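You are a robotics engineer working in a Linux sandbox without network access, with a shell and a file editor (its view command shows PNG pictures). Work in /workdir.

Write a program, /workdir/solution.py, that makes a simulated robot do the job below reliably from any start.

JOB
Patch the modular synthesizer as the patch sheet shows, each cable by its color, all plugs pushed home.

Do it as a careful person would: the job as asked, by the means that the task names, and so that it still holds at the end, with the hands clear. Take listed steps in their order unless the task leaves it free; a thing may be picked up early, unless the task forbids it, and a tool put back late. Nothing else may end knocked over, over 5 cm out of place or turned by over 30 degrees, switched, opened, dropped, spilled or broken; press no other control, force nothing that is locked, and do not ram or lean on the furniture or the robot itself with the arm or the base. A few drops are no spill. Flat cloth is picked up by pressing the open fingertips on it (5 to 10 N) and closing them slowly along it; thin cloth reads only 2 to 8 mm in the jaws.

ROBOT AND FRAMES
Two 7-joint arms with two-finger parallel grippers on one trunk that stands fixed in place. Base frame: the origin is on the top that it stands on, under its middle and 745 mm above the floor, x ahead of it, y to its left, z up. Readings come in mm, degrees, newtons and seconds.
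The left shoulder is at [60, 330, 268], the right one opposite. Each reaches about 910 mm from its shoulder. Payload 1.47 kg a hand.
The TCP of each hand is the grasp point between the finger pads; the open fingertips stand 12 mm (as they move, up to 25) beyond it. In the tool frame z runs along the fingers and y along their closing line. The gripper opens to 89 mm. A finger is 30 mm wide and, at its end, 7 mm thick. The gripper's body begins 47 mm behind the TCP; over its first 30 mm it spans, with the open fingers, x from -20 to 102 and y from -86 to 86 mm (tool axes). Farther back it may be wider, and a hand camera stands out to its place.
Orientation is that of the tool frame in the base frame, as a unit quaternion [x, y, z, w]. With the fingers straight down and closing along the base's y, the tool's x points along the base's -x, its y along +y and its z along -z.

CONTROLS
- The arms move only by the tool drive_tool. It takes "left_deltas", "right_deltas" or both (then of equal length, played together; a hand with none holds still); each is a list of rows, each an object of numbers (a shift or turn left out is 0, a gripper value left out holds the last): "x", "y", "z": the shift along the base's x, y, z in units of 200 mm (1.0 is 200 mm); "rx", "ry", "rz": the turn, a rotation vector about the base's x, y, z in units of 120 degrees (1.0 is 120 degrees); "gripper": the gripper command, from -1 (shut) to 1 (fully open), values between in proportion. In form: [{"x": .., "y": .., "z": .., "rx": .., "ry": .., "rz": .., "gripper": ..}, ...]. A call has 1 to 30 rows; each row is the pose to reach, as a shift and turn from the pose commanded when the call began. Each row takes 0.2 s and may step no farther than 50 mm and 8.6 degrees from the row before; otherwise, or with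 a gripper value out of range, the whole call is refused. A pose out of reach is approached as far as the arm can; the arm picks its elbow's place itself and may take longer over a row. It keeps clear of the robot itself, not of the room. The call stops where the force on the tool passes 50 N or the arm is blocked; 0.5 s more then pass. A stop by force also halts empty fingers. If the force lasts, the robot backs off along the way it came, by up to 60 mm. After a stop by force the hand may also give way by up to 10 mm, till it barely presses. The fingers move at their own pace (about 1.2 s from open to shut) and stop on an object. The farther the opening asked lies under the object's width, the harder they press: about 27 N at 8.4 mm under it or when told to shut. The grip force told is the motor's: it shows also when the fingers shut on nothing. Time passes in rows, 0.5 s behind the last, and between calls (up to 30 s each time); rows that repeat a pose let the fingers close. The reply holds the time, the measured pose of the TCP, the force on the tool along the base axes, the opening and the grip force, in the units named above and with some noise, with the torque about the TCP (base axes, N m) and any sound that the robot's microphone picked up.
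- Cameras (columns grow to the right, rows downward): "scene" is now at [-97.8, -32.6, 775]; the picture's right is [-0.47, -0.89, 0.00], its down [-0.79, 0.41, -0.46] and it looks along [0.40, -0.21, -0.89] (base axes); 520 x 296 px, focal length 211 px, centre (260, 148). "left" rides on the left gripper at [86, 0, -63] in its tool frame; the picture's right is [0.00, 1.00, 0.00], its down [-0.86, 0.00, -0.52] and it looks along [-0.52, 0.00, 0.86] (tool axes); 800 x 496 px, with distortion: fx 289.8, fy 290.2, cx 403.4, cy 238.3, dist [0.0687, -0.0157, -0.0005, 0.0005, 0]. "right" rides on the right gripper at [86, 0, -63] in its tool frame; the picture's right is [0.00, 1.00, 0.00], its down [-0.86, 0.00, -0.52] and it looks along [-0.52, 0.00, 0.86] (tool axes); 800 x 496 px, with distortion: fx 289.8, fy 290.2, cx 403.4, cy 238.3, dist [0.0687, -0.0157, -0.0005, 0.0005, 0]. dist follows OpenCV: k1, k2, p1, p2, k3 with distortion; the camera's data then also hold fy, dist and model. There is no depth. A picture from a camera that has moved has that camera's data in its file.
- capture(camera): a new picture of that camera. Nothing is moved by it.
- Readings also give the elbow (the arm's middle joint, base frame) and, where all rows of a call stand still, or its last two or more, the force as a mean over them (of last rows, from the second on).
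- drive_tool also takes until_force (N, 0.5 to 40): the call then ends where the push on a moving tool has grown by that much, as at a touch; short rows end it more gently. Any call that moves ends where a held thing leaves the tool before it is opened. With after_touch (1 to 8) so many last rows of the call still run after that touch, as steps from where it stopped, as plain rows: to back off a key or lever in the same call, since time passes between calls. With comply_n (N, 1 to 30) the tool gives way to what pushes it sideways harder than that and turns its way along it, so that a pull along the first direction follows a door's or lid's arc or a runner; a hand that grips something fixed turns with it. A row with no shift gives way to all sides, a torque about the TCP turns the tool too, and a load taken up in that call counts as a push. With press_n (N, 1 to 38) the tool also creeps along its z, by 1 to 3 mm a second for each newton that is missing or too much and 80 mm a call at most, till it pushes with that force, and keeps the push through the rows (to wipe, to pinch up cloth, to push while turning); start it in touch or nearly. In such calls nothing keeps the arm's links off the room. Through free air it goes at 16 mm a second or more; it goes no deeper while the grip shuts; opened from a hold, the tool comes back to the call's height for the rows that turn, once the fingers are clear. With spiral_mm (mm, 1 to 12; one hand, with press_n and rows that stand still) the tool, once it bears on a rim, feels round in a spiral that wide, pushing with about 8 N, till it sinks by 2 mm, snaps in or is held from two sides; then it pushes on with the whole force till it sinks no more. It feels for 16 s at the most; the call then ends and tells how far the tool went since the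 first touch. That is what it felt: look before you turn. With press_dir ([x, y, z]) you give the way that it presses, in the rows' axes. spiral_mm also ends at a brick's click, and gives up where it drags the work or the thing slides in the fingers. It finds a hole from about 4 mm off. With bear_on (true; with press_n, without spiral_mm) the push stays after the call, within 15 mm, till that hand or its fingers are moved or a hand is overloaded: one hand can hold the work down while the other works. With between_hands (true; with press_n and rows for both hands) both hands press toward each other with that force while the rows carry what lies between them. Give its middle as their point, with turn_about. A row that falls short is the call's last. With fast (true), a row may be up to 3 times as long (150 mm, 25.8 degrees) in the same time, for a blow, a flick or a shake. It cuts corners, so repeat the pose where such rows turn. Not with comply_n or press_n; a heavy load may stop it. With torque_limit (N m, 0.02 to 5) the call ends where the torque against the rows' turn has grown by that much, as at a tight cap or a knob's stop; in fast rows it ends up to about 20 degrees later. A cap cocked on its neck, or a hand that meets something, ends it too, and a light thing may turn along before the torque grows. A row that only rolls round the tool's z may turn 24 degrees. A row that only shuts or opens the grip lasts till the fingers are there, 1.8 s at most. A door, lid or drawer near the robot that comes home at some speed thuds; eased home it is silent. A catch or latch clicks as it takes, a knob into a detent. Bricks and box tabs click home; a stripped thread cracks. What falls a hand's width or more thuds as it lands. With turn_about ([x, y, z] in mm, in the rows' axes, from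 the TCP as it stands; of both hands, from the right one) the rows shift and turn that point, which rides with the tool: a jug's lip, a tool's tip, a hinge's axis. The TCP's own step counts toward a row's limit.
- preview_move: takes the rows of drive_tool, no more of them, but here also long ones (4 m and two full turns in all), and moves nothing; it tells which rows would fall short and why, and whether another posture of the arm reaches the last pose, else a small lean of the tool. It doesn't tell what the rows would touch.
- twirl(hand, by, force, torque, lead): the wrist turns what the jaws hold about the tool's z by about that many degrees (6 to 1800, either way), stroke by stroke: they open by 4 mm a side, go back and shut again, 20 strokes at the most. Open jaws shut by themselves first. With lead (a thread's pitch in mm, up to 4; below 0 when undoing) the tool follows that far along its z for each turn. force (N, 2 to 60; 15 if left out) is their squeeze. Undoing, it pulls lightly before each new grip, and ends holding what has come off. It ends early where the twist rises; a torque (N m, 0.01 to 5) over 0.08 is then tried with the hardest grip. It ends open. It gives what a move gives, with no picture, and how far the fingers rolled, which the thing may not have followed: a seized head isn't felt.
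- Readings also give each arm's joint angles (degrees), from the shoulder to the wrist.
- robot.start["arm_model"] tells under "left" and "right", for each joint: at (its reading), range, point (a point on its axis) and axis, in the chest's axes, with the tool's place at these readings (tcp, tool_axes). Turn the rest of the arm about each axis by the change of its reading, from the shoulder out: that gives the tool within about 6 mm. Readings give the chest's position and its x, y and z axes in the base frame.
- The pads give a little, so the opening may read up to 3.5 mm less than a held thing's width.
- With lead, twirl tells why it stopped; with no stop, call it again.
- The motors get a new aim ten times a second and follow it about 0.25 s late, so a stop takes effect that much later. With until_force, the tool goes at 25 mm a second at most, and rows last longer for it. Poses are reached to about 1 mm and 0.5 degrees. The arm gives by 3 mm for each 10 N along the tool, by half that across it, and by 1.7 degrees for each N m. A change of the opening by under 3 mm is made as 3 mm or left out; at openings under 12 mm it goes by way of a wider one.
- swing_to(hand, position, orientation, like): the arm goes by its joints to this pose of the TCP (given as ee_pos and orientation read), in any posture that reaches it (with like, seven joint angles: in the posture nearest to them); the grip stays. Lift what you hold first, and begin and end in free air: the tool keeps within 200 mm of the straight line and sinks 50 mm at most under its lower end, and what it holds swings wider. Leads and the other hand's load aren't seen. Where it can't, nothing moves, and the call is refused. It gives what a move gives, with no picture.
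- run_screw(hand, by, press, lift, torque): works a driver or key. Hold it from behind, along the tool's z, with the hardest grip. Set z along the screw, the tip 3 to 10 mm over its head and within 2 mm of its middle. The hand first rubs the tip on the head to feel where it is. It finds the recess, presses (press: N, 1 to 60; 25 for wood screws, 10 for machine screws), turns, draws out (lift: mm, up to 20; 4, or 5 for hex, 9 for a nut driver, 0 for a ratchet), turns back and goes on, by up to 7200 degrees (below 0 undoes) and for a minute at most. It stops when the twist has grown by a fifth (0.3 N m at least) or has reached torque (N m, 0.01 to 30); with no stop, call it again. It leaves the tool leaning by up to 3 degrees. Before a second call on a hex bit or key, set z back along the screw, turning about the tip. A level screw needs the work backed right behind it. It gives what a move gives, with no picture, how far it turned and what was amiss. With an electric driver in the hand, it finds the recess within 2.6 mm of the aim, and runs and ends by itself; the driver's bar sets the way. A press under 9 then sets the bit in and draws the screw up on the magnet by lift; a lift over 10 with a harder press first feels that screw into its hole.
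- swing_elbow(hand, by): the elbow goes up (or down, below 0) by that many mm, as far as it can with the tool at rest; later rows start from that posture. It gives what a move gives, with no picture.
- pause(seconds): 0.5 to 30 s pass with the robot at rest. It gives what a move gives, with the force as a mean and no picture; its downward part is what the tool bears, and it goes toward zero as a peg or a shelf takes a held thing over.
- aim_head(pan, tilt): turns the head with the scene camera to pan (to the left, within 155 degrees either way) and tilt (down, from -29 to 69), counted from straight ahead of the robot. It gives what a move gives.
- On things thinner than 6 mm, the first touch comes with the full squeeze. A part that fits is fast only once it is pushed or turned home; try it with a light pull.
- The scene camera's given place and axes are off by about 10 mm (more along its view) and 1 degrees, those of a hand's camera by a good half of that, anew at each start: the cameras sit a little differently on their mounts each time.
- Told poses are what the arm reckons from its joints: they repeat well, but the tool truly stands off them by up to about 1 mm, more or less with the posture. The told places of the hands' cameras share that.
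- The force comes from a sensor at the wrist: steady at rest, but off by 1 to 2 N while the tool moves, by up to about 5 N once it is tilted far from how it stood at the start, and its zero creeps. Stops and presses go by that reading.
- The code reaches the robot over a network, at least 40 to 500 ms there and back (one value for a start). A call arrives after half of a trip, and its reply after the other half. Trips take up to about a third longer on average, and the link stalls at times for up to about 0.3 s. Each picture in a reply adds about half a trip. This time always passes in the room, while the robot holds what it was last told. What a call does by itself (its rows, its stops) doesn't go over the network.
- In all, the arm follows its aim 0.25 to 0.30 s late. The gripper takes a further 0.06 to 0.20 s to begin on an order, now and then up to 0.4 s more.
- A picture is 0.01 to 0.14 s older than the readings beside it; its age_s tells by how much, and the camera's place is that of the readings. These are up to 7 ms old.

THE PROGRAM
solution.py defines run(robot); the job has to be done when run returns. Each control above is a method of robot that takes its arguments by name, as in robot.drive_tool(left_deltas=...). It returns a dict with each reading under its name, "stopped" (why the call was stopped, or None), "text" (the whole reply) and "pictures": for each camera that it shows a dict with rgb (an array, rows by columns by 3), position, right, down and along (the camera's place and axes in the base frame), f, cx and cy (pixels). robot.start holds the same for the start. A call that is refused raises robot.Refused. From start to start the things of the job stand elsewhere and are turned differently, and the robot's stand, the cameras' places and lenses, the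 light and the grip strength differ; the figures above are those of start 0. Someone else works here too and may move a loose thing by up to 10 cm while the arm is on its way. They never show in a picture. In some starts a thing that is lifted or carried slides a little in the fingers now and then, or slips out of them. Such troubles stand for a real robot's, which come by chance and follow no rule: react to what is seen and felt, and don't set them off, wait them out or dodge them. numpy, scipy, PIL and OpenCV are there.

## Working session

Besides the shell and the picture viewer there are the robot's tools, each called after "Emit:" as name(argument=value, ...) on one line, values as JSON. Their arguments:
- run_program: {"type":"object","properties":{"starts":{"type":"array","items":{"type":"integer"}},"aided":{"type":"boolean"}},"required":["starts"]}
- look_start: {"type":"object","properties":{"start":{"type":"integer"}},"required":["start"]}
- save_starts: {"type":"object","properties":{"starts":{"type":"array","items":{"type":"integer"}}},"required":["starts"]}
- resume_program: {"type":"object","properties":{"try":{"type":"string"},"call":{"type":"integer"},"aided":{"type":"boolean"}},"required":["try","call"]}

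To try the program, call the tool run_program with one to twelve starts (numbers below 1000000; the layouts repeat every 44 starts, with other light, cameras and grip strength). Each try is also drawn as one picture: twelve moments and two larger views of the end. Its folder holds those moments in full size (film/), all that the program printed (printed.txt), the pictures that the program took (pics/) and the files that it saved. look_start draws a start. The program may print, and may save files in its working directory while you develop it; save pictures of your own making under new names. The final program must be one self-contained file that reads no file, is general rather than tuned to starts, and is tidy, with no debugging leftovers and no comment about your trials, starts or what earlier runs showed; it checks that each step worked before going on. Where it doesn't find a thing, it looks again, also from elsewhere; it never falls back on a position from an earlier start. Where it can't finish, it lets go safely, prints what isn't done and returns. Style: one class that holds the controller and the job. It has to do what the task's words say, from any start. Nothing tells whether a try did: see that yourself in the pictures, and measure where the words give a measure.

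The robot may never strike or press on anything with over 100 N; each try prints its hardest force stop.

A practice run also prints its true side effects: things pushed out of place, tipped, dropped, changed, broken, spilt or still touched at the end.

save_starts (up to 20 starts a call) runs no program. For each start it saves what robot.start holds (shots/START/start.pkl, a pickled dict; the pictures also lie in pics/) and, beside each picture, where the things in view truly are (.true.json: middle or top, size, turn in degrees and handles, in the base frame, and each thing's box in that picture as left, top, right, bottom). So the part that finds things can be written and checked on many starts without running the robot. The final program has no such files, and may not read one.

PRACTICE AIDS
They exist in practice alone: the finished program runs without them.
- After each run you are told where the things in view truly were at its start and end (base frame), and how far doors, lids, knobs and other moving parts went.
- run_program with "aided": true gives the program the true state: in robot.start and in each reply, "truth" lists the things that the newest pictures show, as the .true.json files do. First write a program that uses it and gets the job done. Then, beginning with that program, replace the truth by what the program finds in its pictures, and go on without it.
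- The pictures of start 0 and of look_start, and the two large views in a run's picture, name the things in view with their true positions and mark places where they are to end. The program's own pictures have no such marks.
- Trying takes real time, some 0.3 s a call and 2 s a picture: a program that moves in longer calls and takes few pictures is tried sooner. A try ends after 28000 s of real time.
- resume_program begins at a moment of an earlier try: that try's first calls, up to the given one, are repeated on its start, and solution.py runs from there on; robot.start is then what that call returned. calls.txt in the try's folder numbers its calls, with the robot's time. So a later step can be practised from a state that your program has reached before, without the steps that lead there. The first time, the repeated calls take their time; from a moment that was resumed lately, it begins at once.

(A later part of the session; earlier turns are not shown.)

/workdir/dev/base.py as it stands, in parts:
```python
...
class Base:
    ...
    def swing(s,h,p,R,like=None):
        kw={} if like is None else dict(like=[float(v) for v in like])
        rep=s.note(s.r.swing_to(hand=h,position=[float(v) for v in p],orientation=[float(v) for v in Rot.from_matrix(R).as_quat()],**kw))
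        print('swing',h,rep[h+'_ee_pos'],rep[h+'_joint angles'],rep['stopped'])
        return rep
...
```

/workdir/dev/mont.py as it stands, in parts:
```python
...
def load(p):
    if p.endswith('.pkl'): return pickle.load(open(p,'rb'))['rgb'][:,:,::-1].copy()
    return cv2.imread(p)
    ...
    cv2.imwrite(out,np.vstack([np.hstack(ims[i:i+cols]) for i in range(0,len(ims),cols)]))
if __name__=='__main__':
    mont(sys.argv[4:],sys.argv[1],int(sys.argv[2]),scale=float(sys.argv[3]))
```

View /workdir/tmp/m.png

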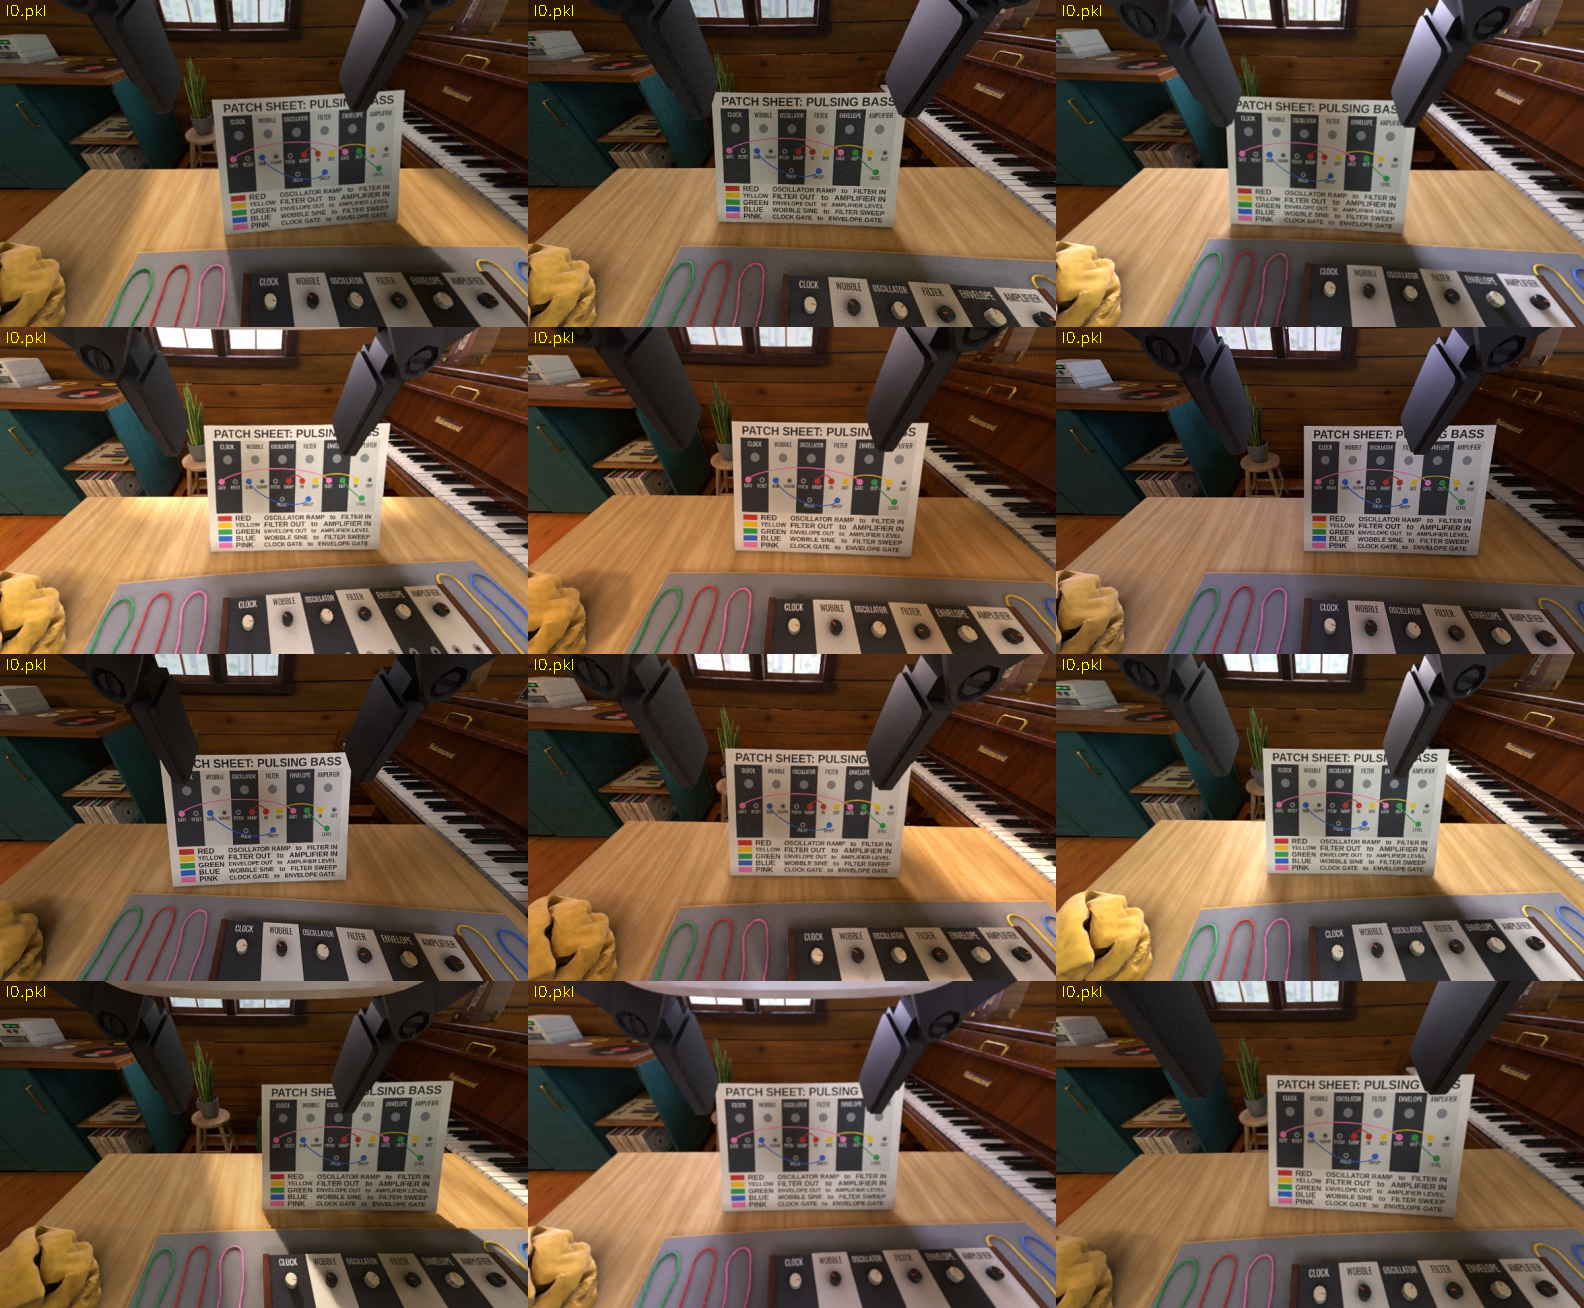

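```bash
cd /workdir; python3 - <<'E'
import json,glob,numpy as np,pickle
for s in (0,2,3,5,6,7,10,11,13,16,27,30):
    T={}
    for f in glob.glob(f'runs/008_start{s}/*.pkl'):
        for t in pickle.load(open(f,'rb'))['truth'] or []:
            T.setdefault(t['name'],{})[tuple(t['centre'])]=t
    sy=list(T['modular synthesizer'].values())[0]; c=np.array(sy['centre']); a=np.radians(sy['yaw']+90)
    R=np.array([[np.cos(a),np.sin(a)],[-np.sin(a),np.cos(a)]])
    out=[]
    for n in T:
        if 'plug' in n:
            for t in T[n].values(): out.append((n[0],*np.round(R@(np.array(t['centre'])-c)[:2]).astype(int).tolist(),t['yaw']-sy['yaw']))
    out.sort(key=lambda o:-o[2])
    print(s,c[:2],sy['yaw'],' '.join(f'{o[0]}({o[1]},{o[2]})' for o in out), {o[3] for o in out}, [ (t['centre'],t['yaw']) for t in T['patch sheet'].values()])
E
```

```text
0 [ 258. -302.] -88.0 g(-62,415) g(-62,381) r(-62,347) r(-62,313) p(-62,279) p(-62,245) y(-66,-245) y(-66,-279) b(-66,-313) b(-66,-347) {0.0} [([563.0, -238.0, 133.0], -84.0)]
2 [ 247. -310.] -92.0 g(-64,414) g(-64,380) r(-64,346) r(-64,313) p(-65,279) p(-65,245) y(-63,-245) y(-63,-279) b(-63,-313) b(-63,-347) {0.0} [([571.0, -158.0, 133.0], -92.0)]
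3 [ 266. -310.] -92.0 g(-66,414) g(-66,380) r(-66,346) r(-66,312) p(-66,278) p(-66,244) y(-61,-246) y(-61,-279) b(-61,-313) b(-61,-347) {0.0} [([561.0, -131.0, 133.0], -93.0)]
5 [ 272. -273.] -86.0 g(-65,415) g(-65,380) r(-65,346) r(-64,313) p(-65,279) p(-65,245) y(-63,-245) y(-64,-279) b(-63,-313) b(-63,-347) {0.0} [([575.0, -214.0, 133.0], -89.0)]
6 [ 260. -302.] -91.0 g(-67,415) g(-67,381) r(-67,347) r(-66,313) p(-67,279) p(-66,245) y(-63,-245) y(-62,-279) b(-63,-313) b(-62,-347) {0.0} [([570.0, -214.0, 133.0], -92.0)]
7 [ 255. -305.] -91.0 g(-62,416) g(-63,382) r(-63,348) r(-62,314) p(-63,280) p(-63,246) y(-65,-244) y(-65,-278) b(-66,-312) b(-65,-346) {0.0} [([574.0, -302.0, 133.0], -91.0)]
10 [ 257. -251.] -93.0 g(-66,415) g(-66,381) r(-65,347) r(-65,313) p(-66,279) p(-65,245) y(-62,-245) y(-63,-279) b(-63,-313) b(-62,-347) {0.0} [([559.0, -117.0, 133.0], -87.0)]
11 [ 265. -342.] -88.0 g(-68,415) g(-68,381) r(-67,347) r(-67,313) p(-66,278) p(-67,244) y(-63,-245) y(-62,-279) b(-62,-313) b(-61,-347) {0.0, 1.0} [([584.0, -199.0, 133.0], -89.0)]
13 [ 262. -330.] -86.0 g(-65,415) g(-65,380) r(-65,346) r(-64,312) p(-65,278) p(-64,244) y(-63,-245) y(-64,-279) b(-63,-313) b(-63,-347) {0.0} [([577.0, -218.0, 133.0], -90.0)]
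16 [ 261. -336.] -88.0 g(-61,415) g(-61,381) r(-62,347) r(-62,313) p(-62,279) p(-62,245) y(-66,-245) y(-66,-279) b(-66,-313) b(-66,-347) {0.0} [([566.0, -338.0, 133.0], -90.0)]Traceback (most recent call last):
  File "<stdin>", line 14, in <module>
KeyError: 'patch sheet'
```

```bash
cd /workdir; cat > dev/p1.py <<'E'
import pickle,sys,time
from types import SimpleNamespace as NS
import numpy as np, cv2
from scipy.optimize import least_squares
from scipy.spatial.transform import Rotation as Rot
JACKS=np.array([(0,176-32*k,0) for k in range(12)]+[(-44,32,0),(-44,-32,0),(-44,-160,0)],float)
PANEL_Z=54.
def turn(yaw,tilt=0.): return Rot.from_euler('ZY',[yaw,tilt],degrees=True).as_matrix()
def mkview(p):
    R=np.column_stack([p['right'],p['down'],p['along']])
    R=Rot.from_matrix(R).as_matrix()
    return NS(rgb=p['rgb'],told=(np.array(p['position'],float),R),pos=np.array(p['position'],float),axes=R,
              K=np.array([[p['f'],0,p['cx']],[0,p.get('fy',p['f']),p['cy']],[0,0,1.]]),dist=np.array(p.get('dist',np.zeros(5)),float),truth=p.get('truth'),state=p.get('state'))
def mount(v,m):
    p,R=v.told; v.pos=p+R@m[:3]; v.axes=R@Rot.from_rotvec(m[3:],degrees=True).as_matrix()
def project(v,X):
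    c=(np.asarray(X,float)-v.pos)@v.axes
    z=np.maximum(c[...,2],1e-3); x,y=c[...,0]/z,c[...,1]/z; r=x*x+y*y
    k1,k2,p1,p2,k3=v.dist; g=1+r*(k1+r*(k2+r*k3))
    uv=np.stack([x*g+2*p1*x*y+p2*(r+2*x*x),y*g+p1*(r+2*y*y)+2*p2*x*y],-1)*np.diag(v.K)[:2]+v.K[:2,2]
    return np.where((r<3.2)[...,None],uv,-1e3)
def sample(v,img,X,fill=np.nan):
    uv=project(v,X).astype(np.float32)
    return cv2.remap(img,uv,None,cv2.INTER_LINEAR,borderMode=cv2.BORDER_CONSTANT,borderValue=(fill,)*3)
def lattice(origin,axes,xs,ys):
    return origin+xs[:,None,None]*axes[:,0]+ys[None,:,None]*axes[:,1]
def grey(v): return v.rgb.astype(np.float32).mean(2)
def find_stripes(v,planes,hx=220,hy=420):
    step=2.
    tx,ty=np.arange(-99,110,step),np.arange(-211,212,step)
    T=(np.where(((192-ty)//64)%2,1.,-1.)*(abs(ty)<192))[None]*((tx>-80)&(tx<90))[:,None]
    T=T.astype(np.float32)
    g=np.log(cv2.GaussianBlur(grey(v),(0,0),1)+10)
    xs,ys=np.arange(-hx,hx,step),np.arange(-hy,hy,step)
    best=(-1,None,None)
    for o,A in planes:
        im=sample(v,g,lattice(o,A,xs,ys)); im=np.nan_to_num(im,nan=float(g.mean()))
        s=cv2.matchTemplate(im,T,cv2.TM_CCOEFF_NORMED)
        i,j=np.unravel_index(s.argmax(),s.shape)
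        if s[i,j]>best[0]: best=(float(s[i,j]),o+A@[xs[i]-tx[0],ys[j]-ty[0],0],A)
    return best
def find_jack(v,g,centre,reach=7.):
    step=.25; r=np.hypot(*np.meshgrid(*[np.arange(-34,35)*step]*2)); inside=r<8.5
    blur=max(.35,.8*np.linalg.norm(centre-v.pos)/v.K[0,0])
    B=np.stack([inside*1.]+[cv2.GaussianBlur((r<q)*1.,(0,0),blur/step)*inside for q in (6,2.1)]).reshape(3,-1)
    Q,Rr=np.linalg.qr(B.T); Q=(Q*np.sign(np.diag(Rr))).T.reshape(3,*r.shape).astype(np.float32)
    xs=np.arange(-reach-8.5,reach+8.6,step)
    im=sample(v,g,lattice(centre,np.eye(3),xs,xs))
    if np.isnan(im).any(): return 0,None
    im=im-im.mean()
    c=[cv2.matchTemplate(im,q,cv2.TM_CCORR) for q in Q]
    tot=cv2.matchTemplate(im*im,inside.astype(np.float32),cv2.TM_CCORR)-c[0]**2
    s=(c[1]**2+c[2]**2)/(tot+inside.sum())*(c[2]<0)
    i,j=np.unravel_index(s[1:-1,1:-1].argmax(),(len(s)-2,)*2); i+=1;j+=1
    sub=lambda a,b,c:np.clip((a-c)/(2*(a-2*b+c)-1e-9),-.5,.5)
    d=(np.array([i+sub(*s[i-1:i+2,j]),j+sub(*s[i,j-1:j+2]),0])*step-[reach,reach,0])
    return float(s[i,j]),centre+d
def load(s,n): return mkview(pickle.load(open(f'/workdir/runs/008_start{s}/{n}.pkl','rb')))
STARTS=(0,2,3,5,6,7,10,11,13,16,27,30)
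def calib(views,verbose=False):
    obs=[];guess=None
    for v in views:
        sc,o,A=find_stripes(v,[(np.array([260,-300,PANEL_Z]),turn(a)) for a in np.arange(-14,15,2)])
        g=grey(v); n=0
        for k,J in enumerate(JACKS):
            s,p=find_jack(v,g,o+A@J)
            if s>.6: obs.append((v,k,project(v,p))); n+=1
        if verbose: print(f'  {sc:.2f}',o.round(),round(np.degrees(np.arctan2(A[1,0],A[0,0]))),n,end=';')
        if n>=8 and guess is None: guess=np.r_[o,np.degrees(np.arctan2(A[1,0],A[0,0]))]
    def res(x):
        for v in views: mount(v,x[4:])
        P=x[:3]+JACKS@turn(x[3]).T
        return np.r_[np.concatenate([project(v,P[k])-uv for v,k,uv in obs])/.3,x[4:7]/6,x[7:]/.7,(x[2]-PANEL_Z)/1.]
    r=least_squares(res,np.r_[guess,np.zeros(6)],loss='soft_l1'); e=res(r.x)[:-7].reshape(-1,2)*.3
    return r.x,np.hypot(*e.T)
if __name__=='__main__':
    np.set_printoptions(suppress=True,linewidth=200,precision=2)
    out={}
    for s in STARTS:
        t=time.time(); V=[load(s,n) for n in ('r1','r2','r3')]
        x,e=calib(V,True); out[s]=x
        T=[t for v in V for t in v.truth if 'modular' in t['name']][0]
        print('\n',s,x,'res',np.median(e).round(2),e.max().round(2),T['centre'],T['yaw']+90,round(time.time()-t,1))
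    pickle.dump(out,open('/workdir/tmp/cal.pkl','wb'))
E
cd dev; python3 p1.py
```

```text
  0.74 [ 255. -299.   54.] 2 15;  0.59 [ 253. -301.   54.] 2 15;  0.68 [ 255. -301.   54.] 2 15;
 0 [ 251.24 -300.76   55.11    1.86   -2.98   -2.19   -1.35   -0.22    0.59   -0.06] res 0.23 1.23 [258.0, -302.0, 38.0] 2.0 0.8
  0.72 [ 241. -308.   54.] -2 15;  0.60 [ 224. -314.   54.] -2 1;  0.72 [ 246. -317.   54.] -2 15;
 2 [ 238.96 -310.9    79.82   -3.71    1.94    6.69  -16.49   -0.36   -0.72    1.41] res 0.09 2.49 [247.0, -310.0, 38.0] -2.0 0.8
  0.71 [ 265. -303.   54.] -2 15;  0.57 [ 239. -310.   54.] -2 2;  0.73 [ 258. -317.   54.] -2 15;
 3 [ 258.9  -310.54   81.22   -2.96    4.8     3.02  -21.35   -0.39   -0.3     0.46] res 0.24 2.93 [266.0, -310.0, 38.0] -2.0 0.8
  0.65 [ 258. -271.   54.] 2 7;  0.61 [ 253. -273.   54.] 4 2;  0.64 [ 267. -276.   54.] 4 8;
 5 [ 262.23 -273.97   55.36    4.2     0.19    1.23   10.33    0.14    0.14   -0.16] res 0.09 0.36 [272.0, -273.0, 38.0] 4.0 0.7
  0.51 [ 264. -431.   54.] -2 8;  0.48 [ 262. -291.   54.] -4 8;  0.64 [ 251. -291.   54.] -2 10;
 6 [ 200.88 -311.34  131.12  -62.91  111.97  197.99  -13.07   11.49  -36.29   51.7 ] res 2.04 24.16 [260.0, -302.0, 38.0] -1.0 1.1
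  0.69 [ 253. -303.   54.] -2 15;  0.62 [ 235. -300.   54.] -2 0;  0.69 [ 247. -303.   54.] -2 15;
 7 [ 246.73 -302.98   54.08   -1.63    3.47    2.59    5.67    0.34   -0.1    -0.16] res 0.07 0.52 [255.0, -305.0, 38.0] -1.0 0.8
  0.53 [ 259. -257.   54.] -2 14;  0.51 [ 251. -249.   54.] -2 13;  0.59 [ 252. -250.   54.] -4 12;
 10 [ 249.19 -252.05   54.92   -2.6     2.59    1.29   -9.16    0.12    0.26   -0.11] res 0.15 1.46 [257.0, -251.0, 38.0] -3.0 0.7
  0.70 [ 256. -335.   54.] 2 14;  0.57 [ 233. -346.   54.] 2 0;  0.69 [ 263. -345.   54.] 2 14;
 11 [ 256.87 -340.86   53.95    2.35   -4.62   -6.16   -4.55   -0.09    0.31    0.17] res 0.18 0.4 [265.0, -342.0, 38.0] 2.0 0.8
  0.69 [ 266. -337.   54.] 4 13;  0.55 [ 203. -321.   54.] 0 0;  0.70 [ 250. -319.   54.] 2 13;
 13 [ 254.77 -329.87   53.85    3.57    6.06    5.44   -5.93   -0.13    0.3    -0.06] res 0.05 0.27 [262.0, -330.0, 38.0] 4.0 0.7
  0.63 [ 256. -331.   54.] 2 14;  0.54 [ 252. -333.   54.] 2 14;  0.63 [ 238. -338.   54.] 2 2;
 16 [ 249.15 -335.2    41.42    5.47   -7.18   -6.88   15.78   -0.12    2.65   -2.75] res 0.48 1.74 [261.0, -336.0, 38.0] 2.0 0.8
  0.68 [ 263. -301.   54.] 2 13;  0.59 [ 259. -297.   54.] 2 14;  0.68 [ 253. -297.   54.] 2 13;
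 27 [ 256.04 -301.6    54.71    3.27    1.42   -2.2   -10.16   -0.23    0.53   -0.48] res 0.1 0.57 [263.0, -301.0, 38.0] 3.0 0.7
  0.73 [ 257. -291.   54.] 2 15;  0.62 [ 237. -290.   54.] 2 0;  0.73 [ 253. -293.   54.] 2 15;
 30 [ 251.18 -292.43   54.05    2.36    2.69    0.91    2.62    0.18   -0.08   -0.09] res 0.07 0.26 [258.0, -290.0, 38.0] 2.0 0.8
```

```bash
cd /workdir; cat > dev/p2.py <<'E'
from p1 import *
def find_stripes(v,planes,hx=220,hy=420):
    step=2.
    tx,ty=np.arange(-110,121,step),np.arange(-210,211,step)
    T=(np.where(((192-ty)//64)%2,1.,0)*(abs(ty)<192))[None]*((tx>-80)&(tx<90))[:,None]
    edge=lambda im,s:cv2.Sobel(cv2.GaussianBlur(im,(0,0),s),cv2.CV_32F,0+1,0)
    T=edge(T.astype(np.float32),2.5)
    g=np.log(grey(v)+10)
    xs,ys=np.arange(-hx,hx,step),np.arange(-hy,hy,step)
    best=(-1,None,None)
    for o,A in planes:
        im=np.nan_to_num(edge(sample(v,g,lattice(o,A,xs,ys)),1.))
        im=np.clip(im,-1,1)
        s=cv2.matchTemplate(im,T,cv2.TM_CCORR)/abs(T).sum()
        i,j=np.unravel_index(s.argmax(),s.shape)
        if s[i,j]>best[0]: best=(float(s[i,j]),o+A@[xs[i]-tx[0],ys[j]-ty[0],0],A)
    return best
def jack_marks(v,o,A,xs=(-85,45),ys=(-215,215),step=.4):
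    n=int(8.5/step); r=np.hypot(*np.meshgrid(*[np.arange(-n,n+1)*step]*2)); inside=r<8.3
    blur=np.clip(.8*np.linalg.norm(o-v.pos)/v.K[0,0],.35,.9)
    B=np.stack([inside*1.]+[cv2.GaussianBlur((r<q)*1.,(0,0),blur/step)*inside for q in (6,2.1)]).reshape(3,-1)
    Q,Rr=np.linalg.qr(B.T); Q=(Q*np.sign(np.diag(Rr))).T.reshape(3,*r.shape).astype(np.float32)
    xs,ys=np.arange(*xs,step),np.arange(*ys,step)
    im=np.nan_to_num(sample(v,grey(v),lattice(o,A,xs,ys))-100)
    c=[cv2.matchTemplate(im,q,cv2.TM_CCORR) for q in Q]
    tot=cv2.matchTemplate(im*im,inside.astype(np.float32),cv2.TM_CCORR)-c[0]**2
    s=(c[1]**2+c[2]**2)/(abs(tot)+4*inside.sum())*(c[2]<-.1*abs(c[1]))
    peak=(s==cv2.dilate(s,np.ones((n,n))))&(s>.6); peak[[0,-1]]=peak[:,[0,-1]]=False
    sub=lambda a,b,c:(a-c)/(2*(a-2*b+c)-1e-9)
    return np.array([(xs[i+n]+step*sub(*s[i-1:i+2,j]),ys[j+n]+step*sub(*s[i,j-1:j+2]),s[i,j]) for i,j in np.argwhere(peak)]).reshape(-1,3)
def match(marks,reach=(40,16)):
    m=marks[:,0]+1j*marks[:,1]; J=JACKS[:,0]+1j*JACKS[:,1]; best=[]
    for a in m:
        for b in J:
            if abs((a-b).real)>reach[0] or abs((a-b).imag)>reach[1]: continue
            pred=J+a-b
            for _ in range(4):
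                d=abs(pred[:,None]-m); k=np.flatnonzero(d.min(1)<4); hit=d.argmin(1)[k]
                if len(k)>1: pred=np.polyval(np.polyfit(J[k],m[hit],1),J)
            if len(k)>len(best): best=list(zip(k,hit))
    return best
def sight(v,verbose=False):
    sc,o,A=find_stripes(v,[(np.array([260,-300,PANEL_Z]),turn(a)) for a in np.arange(-14,15,2)])
    M=jack_marks(v,o,A); pairs=match(M)
    if verbose: print(f'  {sc:.2f}',o[:2].round(),round(np.degrees(np.arctan2(A[1,0],A[0,0]))),len(M),len(pairs),end=';')
    return o,A,[(v,k,project(v,o+A@[*M[h,:2],0])) for k,h in pairs]
def calib(views,verbose=False):
    obs=[];guess=None
    for v in views:
        o,A,ob=sight(v,verbose); obs+=ob
        if len(ob)>=8 and guess is None: guess=np.r_[o,np.degrees(np.arctan2(A[1,0],A[0,0]))]
    def res(x):
        for v in views: mount(v,x[4:])
        P=x[:3]+JACKS@turn(x[3]).T
        return np.r_[np.concatenate([project(v,P[k])-uv for v,k,uv in obs])/.3,x[4:7]/6,x[7:]/.7,(x[2]-PANEL_Z)/1.]
    r=least_squares(res,np.r_[guess,np.zeros(6)],loss='soft_l1'); e=res(r.x)[:-7].reshape(-1,2)*.3
    return r.x,np.hypot(*e.T)
if __name__=='__main__':
    np.set_printoptions(suppress=True,linewidth=200,precision=2)
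    out={}
    for s in STARTS:
        t=time.time(); V=[load(s,n) for n in ('r1','r2','r3')]
        x,e=calib(V,True); out[s]=x
        for n in ('r0','r4'): sight(load(s,n),True)
        T=[t for v in V for t in v.truth if 'modular' in t['name']][0]
        print('\n',s,x,'res',np.median(e).round(2),e.max().round(2),T['centre'],T['yaw']+90,round(time.time()-t,1))
    pickle.dump(out,open('/workdir/tmp/cal.pkl','wb'))
E
cd dev; python3 p2.py
```

```text
  0.57 [ 252. -300.] 2 15 15;  0.50 [ 250. -302.] 2 15 15;  0.52 [ 254. -302.] 2 17 15;  0.55 [ 254. -302.] 2 17 15;  0.17 [ 258. -302.] 4 9 8;
 0 [ 251.24 -300.76   55.11    1.87   -3.01   -2.19   -1.34   -0.22    0.6    -0.06] res 0.23 1.22 [258.0, -302.0, 38.0] 2.0 1.2
  0.45 [ 234. -309.] -2 16 15;  0.37 [ 235. -317.] -2 16 15;  0.45 [ 241. -317.] -2 17 15;  0.48 [ 238. -303.] -2 17 15;  0.17 [ 233. -318.] -4 8 7;
 2 [ 239.2  -311.7    53.36   -2.06   -2.7    -2.73    8.16   -0.35   -0.05   -0.08] res 0.15 0.67 [247.0, -310.0, 38.0] -2.0 1.2
  0.49 [ 262. -304.] -2 16 15;  0.31 [ 248. -312.] -2 17 15;  0.48 [ 255. -320.] -2 18 15;  0.49 [ 268. -304.] -2 17 15;  0.16 [ 257. -322.] -2 8 7;
 3 [ 259.02 -310.75   54.98   -1.17   -1.63   -6.68    3.18   -0.45    0.75   -1.01] res 0.28 1.35 [266.0, -310.0, 38.0] -2.0 1.1
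  0.32 [ 258. -272.] 4 15 14;  0.30 [ 260. -274.] 4 15 15;  0.31 [ 257. -280.] 4 17 15;  0.34 [ 267. -396.] 4 13 9;  0.13 [ 249. -118.] 4 5 3;
 5 [ 262.19 -273.92   54.75    4.28   -0.11    1.38   10.56    0.26    0.2    -0.2 ] res 0.16 0.44 [272.0, -273.0, 38.0] 4.0 1.1
  0.26 [ 264. -304.] -2 14 14;  0.24 [ 267. -168.] -2 11 9;  0.34 [ 253. -166.] -2 12 9;  0.36 [ 254. -446.] 0 14 9;  0.15 [ 238. -291.] -2 8 7;
 6 [ 313.69 -250.37  117.95  -59.25   97.01  153.59  -22.76    3.75  -27.21   51.59] res 1.86 22.9 [260.0, -302.0, 38.0] -1.0 1.5
  0.47 [ 252. -304.] -2 15 15;  0.46 [ 248. -302.] -2 15 15;  0.44 [ 244. -305.] -2 17 15;  0.44 [ 248. -302.] -2 17 15;  0.14 [ 237. -312.] -4 7 6;
 7 [ 246.74 -303.18   55.25   -1.19    2.43    3.24    4.45    0.39    0.03   -0.57] res 0.08 0.31 [255.0, -305.0, 38.0] -1.0 1.0
  0.45 [ 257. -258.] -2 15 14;  0.32 [ 250. -250.] -2 16 15;  0.41 [ 250. -250.] -2 17 14;  0.56 [ 255. -264.] -2 17 15;  0.20 [ 246. -249.] -4 11 10;
 10 [ 249.13 -252.06   54.93   -2.57    2.97    1.32   -9.19    0.12    0.17   -0.13] res 0.13 0.45 [257.0, -251.0, 38.0] -3.0 1.1
  0.46 [ 257. -336.] 2 15 15;  0.48 [ 250. -346.] 2 15 15;  0.46 [ 264. -346.] 2 16 14;  0.57 [ 263. -338.] 2 17 15;  0.15 [ 263. -338.] 4 9 8;
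 11 [ 256.98 -340.93   54.84    2.52   -4.06   -5.82   -5.46   -0.08    0.11   -0.08] res 0.18 0.52 [265.0, -342.0, 38.0] 2.0 1.1
  0.40 [ 258. -212.] 4 11 9;  0.33 [ 256. -196.] 2 11 9;  0.37 [ 249. -321.] 4 15 13;  0.46 [ 259. -348.] 4 17 15;  0.11 [ 233. -162.] 6 6 4;
 13 [ 262.88 -263.   -115.64  -17.42  110.91  -85.99  135.15    2.74  -15.48   16.47] res 1.34 7.17 [262.0, -330.0, 38.0] 4.0 1.4
  0.46 [ 255. -332.] 2 15 15;  0.45 [ 249. -336.] 2 15 15;  0.45 [ 255. -340.] 2 18 15;  0.51 [ 255. -332.] 2 17 15;  0.14 [ 250. -340.] 0 8 7;
 16 [ 253.65 -334.77   54.33    1.58    1.72   -2.6     1.75   -0.09   -0.19    0.13] res 0.19 1.43 [261.0, -336.0, 38.0] 2.0 1.1
  0.41 [ 258. -176.] 2 12 9;  0.37 [ 258. -298.] 2 15 15;  0.37 [ 250. -174.] 2 11 9;  0.49 [ 264. -312.] 2 17 15;  0.16 [ 252. -298.] 2 10 9;
 27 [ 158.33 -241.62  -58.74   57.04 -163.46   41.35  177.34    5.24   37.8   -40.11] res 3.08 30.2 [263.0, -301.0, 38.0] 3.0 1.7
  0.54 [ 256. -292.] 2 14 14;  0.50 [ 254. -290.] 2 15 15;  0.52 [ 252. -294.] 2 15 15;  0.52 [ 246. -295.] 4 17 15;  0.17 [ 252. -298.] 2 8 7;
 30 [ 251.27 -292.25   55.43    1.86    3.57    1.27    1.46    0.15   -0.14    0.44] res 0.11 0.27 [258.0, -290.0, 38.0] 2.0 1.1
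```

```bash
cd /workdir; cat > dev/p3.py <<'E'
from p1 import *
import p1
PANEL_Z=54.8
def jack_marks(v,o,A,hx,hy,step=.5):
    n=int(8.5/step); r=np.hypot(*np.meshgrid(*[np.arange(-n,n+1)*step]*2)); inside=r<8.3
    blur=np.clip(.8*np.linalg.norm(o-v.pos)/v.K[0,0],.35,.8)
    B=np.stack([inside*1.]+[cv2.GaussianBlur((r<q)*1.,(0,0),blur/step)*inside for q in (6,2.1)]).reshape(3,-1)
    Q,Rr=np.linalg.qr(B.T); Q=(Q*np.sign(np.diag(Rr))).T.reshape(3,*r.shape).astype(np.float32)
    xs,ys=np.arange(-hx,hx,step),np.arange(-hy,hy,step)
    im=np.nan_to_num(sample(v,grey(v),lattice(o,A,xs,ys))-100)
    c=[cv2.matchTemplate(im,q,cv2.TM_CCORR) for q in Q]
    tot=cv2.matchTemplate(im*im,inside.astype(np.float32),cv2.TM_CCORR)-c[0]**2
    s=(c[1]**2+c[2]**2)/(abs(tot)+4*inside.sum())*(c[2]<-.1*abs(c[1]))
    peak=(s==cv2.dilate(s,np.ones((n,n))))&(s>.6); peak[[0,-1]]=peak[:,[0,-1]]=False
    sub=lambda a,b,c:(a-c)/(2*(a-2*b+c)-1e-9)
    return np.array([xs[i+n]+step*sub(*s[i-1:i+2,j])+1j*(ys[j+n]+step*sub(*s[i,j-1:j+2])) for i,j in np.argwhere(peak)])
J=JACKS[:,0]+1j*JACKS[:,1]
def onplane(o,A,z): return o+np.real(z)[...,None]*A[:,0]+np.imag(z)[...,None]*A[:,1]
def match(v,o,A,m,slack):
    if len(m)<3: return 0,[],None
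    a,b=np.triu_indices(len(m),1); j,k=np.nonzero(abs(J[:,None]-J)>60)
    gain=(m[a]-m[b])[:,None]/(J[j]-J[k]); shift=m[a][:,None]-gain*J[j]
    ok=(abs(np.log(abs(gain)))<slack)&(abs(np.angle(gain))<.6); gain,shift=gain[ok],shift[ok]
    if not len(gain): return 0,[],None
    gap=abs((gain[:,None]*J+shift[:,None])[...,None]-m)
    hits=np.clip(1.5-gap.min(2)/4,0,1).sum(1)
    seams=(np.arange(-60,80,20)[:,None]+1j*np.arange(128,-129,-64)).ravel(); sign=np.tile([1,-1,1,-1,1],7)
    g=np.log(grey(v)+10)
    left,right=(sample(v,g,onplane(o,A,gain[:,None]*(seams+d)+shift[:,None])) for d in (7j,-7j))
    stripes=np.nan_to_num(np.clip((right-left)*sign*2,-1,1)).mean(1)
    best=(hits+8*stripes).argmax()
    return (hits[best],stripes[best]),[(k,gap[best,k].argmin()) for k in range(15) if gap[best,k].min()<5],(gain[best],shift[best])
def sight(v,verbose=False):
    o,A=np.array([260,-300,PANEL_Z]),np.eye(3)
    M=jack_marks(v,o,A,170,350); sc,pairs,fit=match(v,o,A,M,.15)
    if fit is None: return o,A,[]
    if verbose: print(f'  {sc[0]:.1f} {sc[1]:.2f}',onplane(o,A,fit[1])[:2].round(),len(M),len(pairs),end=';')
    return onplane(o,A,fit[1]),turn(np.angle(fit[0],True)),[(v,k,project(v,onplane(o,A,M[h]))) for k,h in pairs]
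def calib(views,verbose=False):
    obs=[];guess=None
    for v in views:
        o,A,ob=sight(v,verbose); obs+=ob
        if len(ob)>=8 and guess is None: guess=np.r_[o,np.degrees(np.arctan2(A[1,0],A[0,0]))]
    def res(x):
        for v in views: mount(v,x[4:])
        P=x[:3]+JACKS@turn(x[3]).T
        return np.r_[np.concatenate([project(v,P[k])-uv for v,k,uv in obs])/.5,x[4:7]/6,x[7:]/.6,(x[2]-PANEL_Z)/.4]
    r=least_squares(res,np.r_[guess,np.zeros(6)],loss='soft_l1'); e=res(r.x)[:-7].reshape(-1,2)*.5
    return r.x,np.hypot(*e.T)
if __name__=='__main__':
    np.set_printoptions(suppress=True,linewidth=200,precision=2)
    out={}
    for s in STARTS:
        t=time.time(); V=[load(s,n) for n in ('r1','r2','r3')]
        x,e=calib(V,True); out[s]=x
        for n in ('r4',): sight(load(s,n),True)
        x2,e2=calib(V+[load(s,'r0')])
        T=[t for v in V for t in v.truth if 'modular' in t['name']][0]
        print('\n',s,x,'res',np.median(e).round(2),e.max().round(2),T['centre'],T['yaw']+90,round(time.time()-t,1)); print('   ',x2,np.median(e2).round(2))
        out[s]=x2
    pickle.dump(out,open('/workdir/tmp/cal.pkl','wb'))
E
cd dev; python3 p3.py
```

```text
  15.0 1.00 [ 251. -300.] 15 15;  15.0 1.00 [ 249. -301.] 15 15;  15.0 1.00 [ 251. -302.] 17 15;  8.0 0.44 [ 253. -302.] 9 8;
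 0 [ 251.23 -300.75   54.99    1.86   -2.92   -2.18   -1.25   -0.2     0.58   -0.06] res 0.25 1.13 [258.0, -302.0, 38.0] 2.0 1.2
    [ 251.22 -300.76   55.02    1.74   -1.79   -1.94   -1.31   -0.14    0.32   -0.03] 0.21
  15.0 1.00 [ 235. -309.] 19 15;  15.0 1.00 [ 239. -315.] 16 15;  15.0 1.00 [ 241. -315.] 17 15;  7.0 0.43 [ 240. -317.] 8 7;
 2 [ 239.23 -311.7    53.7    -2.06   -2.69   -2.49    7.85   -0.34   -0.06   -0.08] res 0.17 0.62 [247.0, -310.0, 38.0] -2.0 1.2
    [ 239.27 -311.67   53.84   -1.98   -2.85   -2.36    7.71   -0.32   -0.04   -0.15] 0.17
  15.0 1.00 [ 262. -304.] 19 15;  15.0 1.00 [ 252. -310.] 16 15;  15.0 1.00 [ 255. -317.] 18 15;  7.0 0.40 [ 258. -321.] 9 7;
 3 [ 259.02 -310.74   54.95   -1.18   -1.59   -6.61    3.2    -0.43    0.75   -1.01] res 0.32 1.25 [266.0, -310.0, 38.0] -2.0 1.1
    [ 258.92 -310.84   54.86   -1.5     0.63   -6.46    3.22   -0.39    0.25   -0.83] 0.38
  14.0 1.00 [ 263. -269.] 17 14;  15.0 1.00 [ 264. -272.] 16 15;  15.0 1.00 [ 261. -276.] 17 15;  5.0 0.38 [ 262. -290.] 6 5;
 5 [ 262.2  -273.92   54.79    4.28   -0.08    1.39   10.52    0.26    0.19   -0.2 ] res 0.16 0.44 [272.0, -273.0, 38.0] 4.0 1.3
    [ 262.23 -273.93   54.77    4.21    0.51    1.34   10.6     0.25    0.05   -0.16] 0.16
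  14.0 1.00 [ 262. -309.] 14 14;  15.0 1.00 [ 258. -293.] 15 15;  14.0 1.00 [ 246. -291.] 16 14;  7.0 0.43 [ 242. -288.] 8 7;
 6 [ 252.81 -300.31   54.66   -0.67    5.9     3.23  -13.43   -0.23    0.53   -0.3 ] res 0.13 0.3 [260.0, -302.0, 38.0] -1.0 1.2
    [ 252.82 -300.25   54.8    -0.59    5.76    3.41  -13.56   -0.19    0.55   -0.38] 0.14
  15.0 1.00 [ 249. -303.] 16 15;  15.0 1.00 [ 249. -302.] 15 15;  15.0 1.00 [ 243. -303.] 17 15;  6.0 0.40 [ 241. -311.] 7 6;
 7 [ 246.72 -303.18   55.09   -1.2     2.44    3.14    4.56    0.39    0.02   -0.56] res 0.09 0.28 [255.0, -305.0, 38.0] -1.0 1.2
    [ 246.7  -303.2    55.     -1.24    2.47    3.      4.67    0.36    0.02   -0.51] 0.12
  14.0 1.00 [ 254. -258.] 16 14;  15.0 1.00 [ 251. -251.] 16 15;  14.0 1.00 [ 246. -250.] 17 14;  10.0 0.46 [ 246. -245.] 11 10;
 10 [ 249.13 -252.06   54.86   -2.57    2.98    1.26   -9.11    0.11    0.17   -0.13] res 0.13 0.45 [257.0, -251.0, 38.0] -3.0 1.2
    [ 249.22 -252.1    54.87   -2.7     3.89    1.16   -8.96    0.08   -0.03   -0.05] 0.16
  15.0 1.00 [ 254. -336.] 16 15;  15.0 1.00 [ 249. -345.] 15 15;  14.0 1.00 [ 260. -345.] 17 14;  8.0 0.41 [ 263. -336.] 10 8;
 11 [ 256.98 -340.94   54.83    2.52   -4.01   -5.8    -5.47   -0.08    0.1    -0.08] res 0.18 0.52 [265.0, -342.0, 38.0] 2.0 1.1
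    [ 256.95 -340.97   54.7     2.48   -4.32   -6.2    -5.19   -0.15    0.19   -0.  ] 0.22
  15.0 1.00 [ 262. -338.] 16 15;  15.0 1.00 [ 263. -322.] 15 15;  13.0 1.00 [ 248. -319.] 15 13;  6.0 0.31 [ 242. -322.] 7 6;
 13 [ 254.99 -330.02   54.7     4.01    5.18    5.7    -6.82   -0.12    0.39   -0.49] res 0.06 0.3 [262.0, -330.0, 38.0] 4.0 1.1
    [ 254.88 -330.12   54.45    3.89    5.35    5.14   -6.5    -0.23    0.38   -0.35] 0.22
  15.0 1.00 [ 254. -332.] 16 15;  15.0 1.00 [ 251. -334.] 15 15;  15.0 1.00 [ 253. -337.] 18 15;  7.0 0.38 [ 255. -336.] 8 7;
 16 [ 253.69 -334.76   54.57    1.6     1.63   -2.39    1.54   -0.06   -0.18    0.12] res 0.2 1.41 [261.0, -336.0, 38.0] 2.0 1.1
    [ 253.7  -334.72   54.72    1.6     2.09   -2.06    1.32    0.     -0.29    0.08] 0.24
  15.0 1.00 [ 261. -304.] 16 15;  15.0 1.00 [ 254. -298.] 16 15;  15.0 1.00 [ 252. -299.] 17 15;  8.0 0.50 [ 252. -294.] 9 8;
 27 [ 256.03 -301.65   54.72    3.25    1.8    -2.02  -10.3    -0.18    0.45   -0.47] res 0.11 0.5 [263.0, -301.0, 38.0] 3.0 1.1
    [ 255.97 -301.74   54.59    3.05    2.88   -2.24  -10.12   -0.23    0.22   -0.32] 0.2
  14.0 1.00 [ 253. -292.] 14 14;  15.0 1.00 [ 252. -289.] 15 15;  15.0 1.00 [ 249. -293.] 15 15;  7.0 0.44 [ 252. -297.] 8 7;
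 30 [ 251.25 -292.24   55.23    1.86    3.5     1.14    1.61    0.14   -0.13    0.43] res 0.11 0.3 [258.0, -290.0, 38.0] 2.0 1.1
    [ 251.24 -292.31   55.15    1.83    3.5     1.08    1.66    0.13   -0.12    0.48] 0.15
```

```bash
cd /workdir; cat > dev/p4.py <<'E'
from p3 import *
CAL=pickle.load(open('/workdir/tmp/cal.pkl','rb'))
def white(v,o,A):
    P=onplane(o,A,(np.arange(14,40,4)[:,None]+1j*(np.array([96,-32,-160])[:,None]+np.arange(-24,25,6)).ravel()))
    c=sample(v,v.rgb.astype(np.float32),P).reshape(-1,3); c=c[np.isfinite(c).all(1)&(c.max(1)<245)]
    return np.median(c/c.mean(1,keepdims=True),0)
if __name__=='__main__':
    np.set_printoptions(suppress=True,linewidth=200,precision=2)
    S={}
    for s in STARTS:
        x=CAL[s]; o,A=x[:3],turn(x[3])
        V={n:load(s,n) for n in ('r0','r1','r2','r3','r4','r5')}
        for v in V.values(): mount(v,x[4:])
        W=[white(V[n],o,A) for n in ('r0','r1','r2','r3')]; w=np.median(W,0); print(s,*W)
        for n in ('r0','r4','r5'):
            v=V[n]; im=cv2.GaussianBlur(v.rgb.astype(np.float32),(0,0),.7)/w
            def add(name,P):
                c=sample(v,im,P).reshape(-1,3); c=c[np.isfinite(c).all(1)]; S.setdefault(name,[]).append(c)
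            for t in v.truth:
                if 'plug' in t['name']:
                    B=turn(t['yaw']+90); d=np.array(t['centre'])-v.pos
                    if (n=='r0')!=(t['centre'][1]<-400): continue
                    side=np.cross(d,B[:,0]); side/=np.linalg.norm(side)
                    add(t['name'].split()[0],np.array(t['centre'])+np.arange(-8,13,1.)[:,None,None]*B[:,0]+np.arange(-3,3.1,1)[None,:,None]*side)
            sg=-1 if n=='r0' else 1
            add('board',lattice(o*[1,1,0]+[0,0,9],A,np.arange(0,90,5.),sg*np.array([262.,330])))
            if n!='r5': add('wood',lattice(o*[1,1,0],A,np.arange(-190,-120,3.),sg*np.arange(180,300,5.)))
            if n!='r0': add('cheek',np.stack([o*[1,1,0]+A@[xx,204,zz] for xx in range(-70,0,3) for zz in range(18,50,3)])[None])
    im=np.zeros((700,1440,3),np.uint8)+30
    cols=dict(red=(255,0,0),green=(0,255,0),blue=(60,60,255),yellow=(255,255,0),pink=(255,100,220),board=(180,180,180),wood=(200,140,70),cheek=(0,200,200))
    for k,L in S.items():
        c=np.concatenate(L); h=cv2.cvtColor(c[None].astype(np.float32),cv2.COLOR_RGB2HSV)[0]; h[:,0]=(h[:,0]+90)%360-90
        print(k,len(c),'H',np.percentile(h[:,0],[1,10,50,90,99]),'S',np.percentile(h[:,1],[1,10,50,90,99]),'V',np.percentile(h[:,2],[1,10,50,90,99]))
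        for a,b,_ in h[::max(1,len(h)//6000)]: im[int(690-b*680),int((a+90)*4)%1440]=cols[k]
    for a in range(-90,270,15): cv2.putText(im,str(a),((a+90)*4,12),0,.4,(255,255,255),1)
    for b in range(1,10): cv2.putText(im,str(b/10),(0,int(690-b*68)),0,.4,(255,255,255),1)
    cv2.imwrite('/workdir/tmp/m.png',im[...,::-1])
E
cd dev; python3 p4.py
```

```text
0 [1.07 0.99 0.94] [1.07 0.99 0.93] [1.06 0.99 0.94] [1.08 0.99 0.93]
2 [1.17 1.   0.83] [1.17 1.   0.83] [1.15 1.   0.85] [1.15 1.   0.85]
3 [1.12 0.98 0.89] [1.11 0.98 0.91] [1.11 0.98 0.9 ] [1.12 0.98 0.9 ]
5 [1.14 0.99 0.87] [1.14 0.99 0.87] [1.15 0.99 0.86] [1.14 0.99 0.88]
6 [1.21 0.98 0.8 ] [1.22 0.98 0.8 ] [1.2  0.98 0.82] [1.19 0.98 0.83]
7 [1.11 0.96 0.93] [1.13 0.96 0.91] [1.13 0.96 0.9 ] [1.13 0.96 0.92]
10 [1.1  0.98 0.92] [1.1  0.97 0.92] [1.14 0.97 0.89] [1.08 0.97 0.94]
11 [1.15 0.98 0.86] [1.15 0.98 0.87] [1.14 0.98 0.88] [1.14 0.98 0.87]
13 [1.11 0.98 0.91] [1.11 0.98 0.91] [1.1  0.98 0.92] [1.09 0.98 0.93]
16 [1.12 1.02 0.87] [1.12 1.01 0.86] [1.11 1.02 0.87] [1.12 1.02 0.86]
27 [1.13 0.97 0.9 ] [1.12 0.96 0.92] [1.12 0.96 0.91] [1.11 0.96 0.93]
30 [1.01 1.01 0.98] [1.02 1.01 0.96] [1.01 1.01 0.97] [1.   1.01 0.99]
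yellow 3528 H [47.97 49.05 50.5  52.48 53.84] S [0.44 0.61 0.8  0.86 0.92] V [ 73.67 114.43 167.12 207.31 223.75]
blue 3477 H [219.46 221.23 223.13 224.28 225.33] S [0.51 0.66 0.76 0.79 0.8 ] V [108.32 142.14 189.08 235.44 291.52]
board 1296 H [-17.56 221.62 227.68 239.32 262.63] S [0.03 0.06 0.14 0.21 0.27] V [ 56.51  79.27 110.56 146.33 182.25]
wood 10369 H [33.4  34.8  36.69 38.71 40.44] S [0.29 0.33 0.38 0.44 0.53] V [ 84.27 109.49 134.92 173.01 201.69]
red 7056 H [-9.81 -3.41 -0.23  1.44  2.12] S [0.43 0.58 0.68 0.71 0.76] V [ 91.88 114.53 136.07 183.21 206.88]
green 7056 H [134.7  136.34 139.77 144.72 151.92] S [0.43 0.56 0.64 0.67 0.69] V [ 89.86 107.89 125.7  154.98 195.16]
pink 7056 H [-66.86 -58.15 -44.08 -38.3  -34.66] S [0.33 0.42 0.47 0.49 0.51] V [ 92.37 120.9  153.81 198.77 224.76]
cheek 6336 H [-35.44   5.23  13.07  17.33 220.74] S [0.03 0.17 0.55 0.66 0.71] V [20.5  25.78 34.6  47.71 55.55]
```

View /workdir/tmp/m.png

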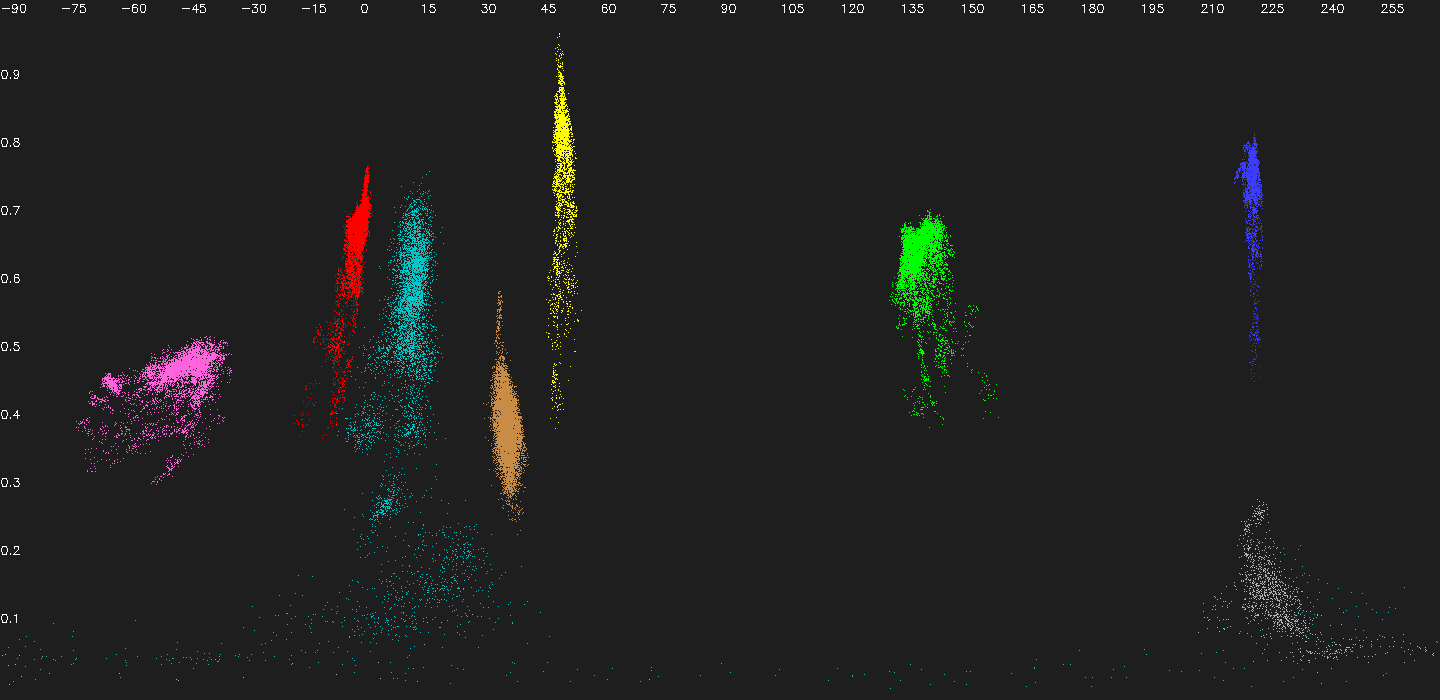

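```bash
cd /workdir; python3 - <<'E'
import pickle,cv2,numpy as np
ims=[]
for n in (2,3,5,6,7,9):
    d=pickle.load(open(f'runs/006_start0/r{n}.pkl','rb')); im=d['rgb'][::-1,::-1,::-1]
    c=cv2.resize(im[0:400,270:530],None,fx=2,fy=2,interpolation=cv2.INTER_CUBIC); c=(255*(c/255.)**.7).astype(np.uint8); ims.append(c); print(n,d['state']['right_ee_pos'])
cv2.imwrite('tmp/m.png',np.vstack([np.hstack(ims[:3]),np.hstack(ims[3:])]))
E
```

```text
2 [225.5, -582.1, 46.7]
3 [224.7, -582.5, 35.4]
5 [276.1, -443.6, 139.6]
6 [276.1, -443.5, 106.4]
7 [278.1, -445.5, 84.2]
9 [307.5, -445.4, 143.1]
```

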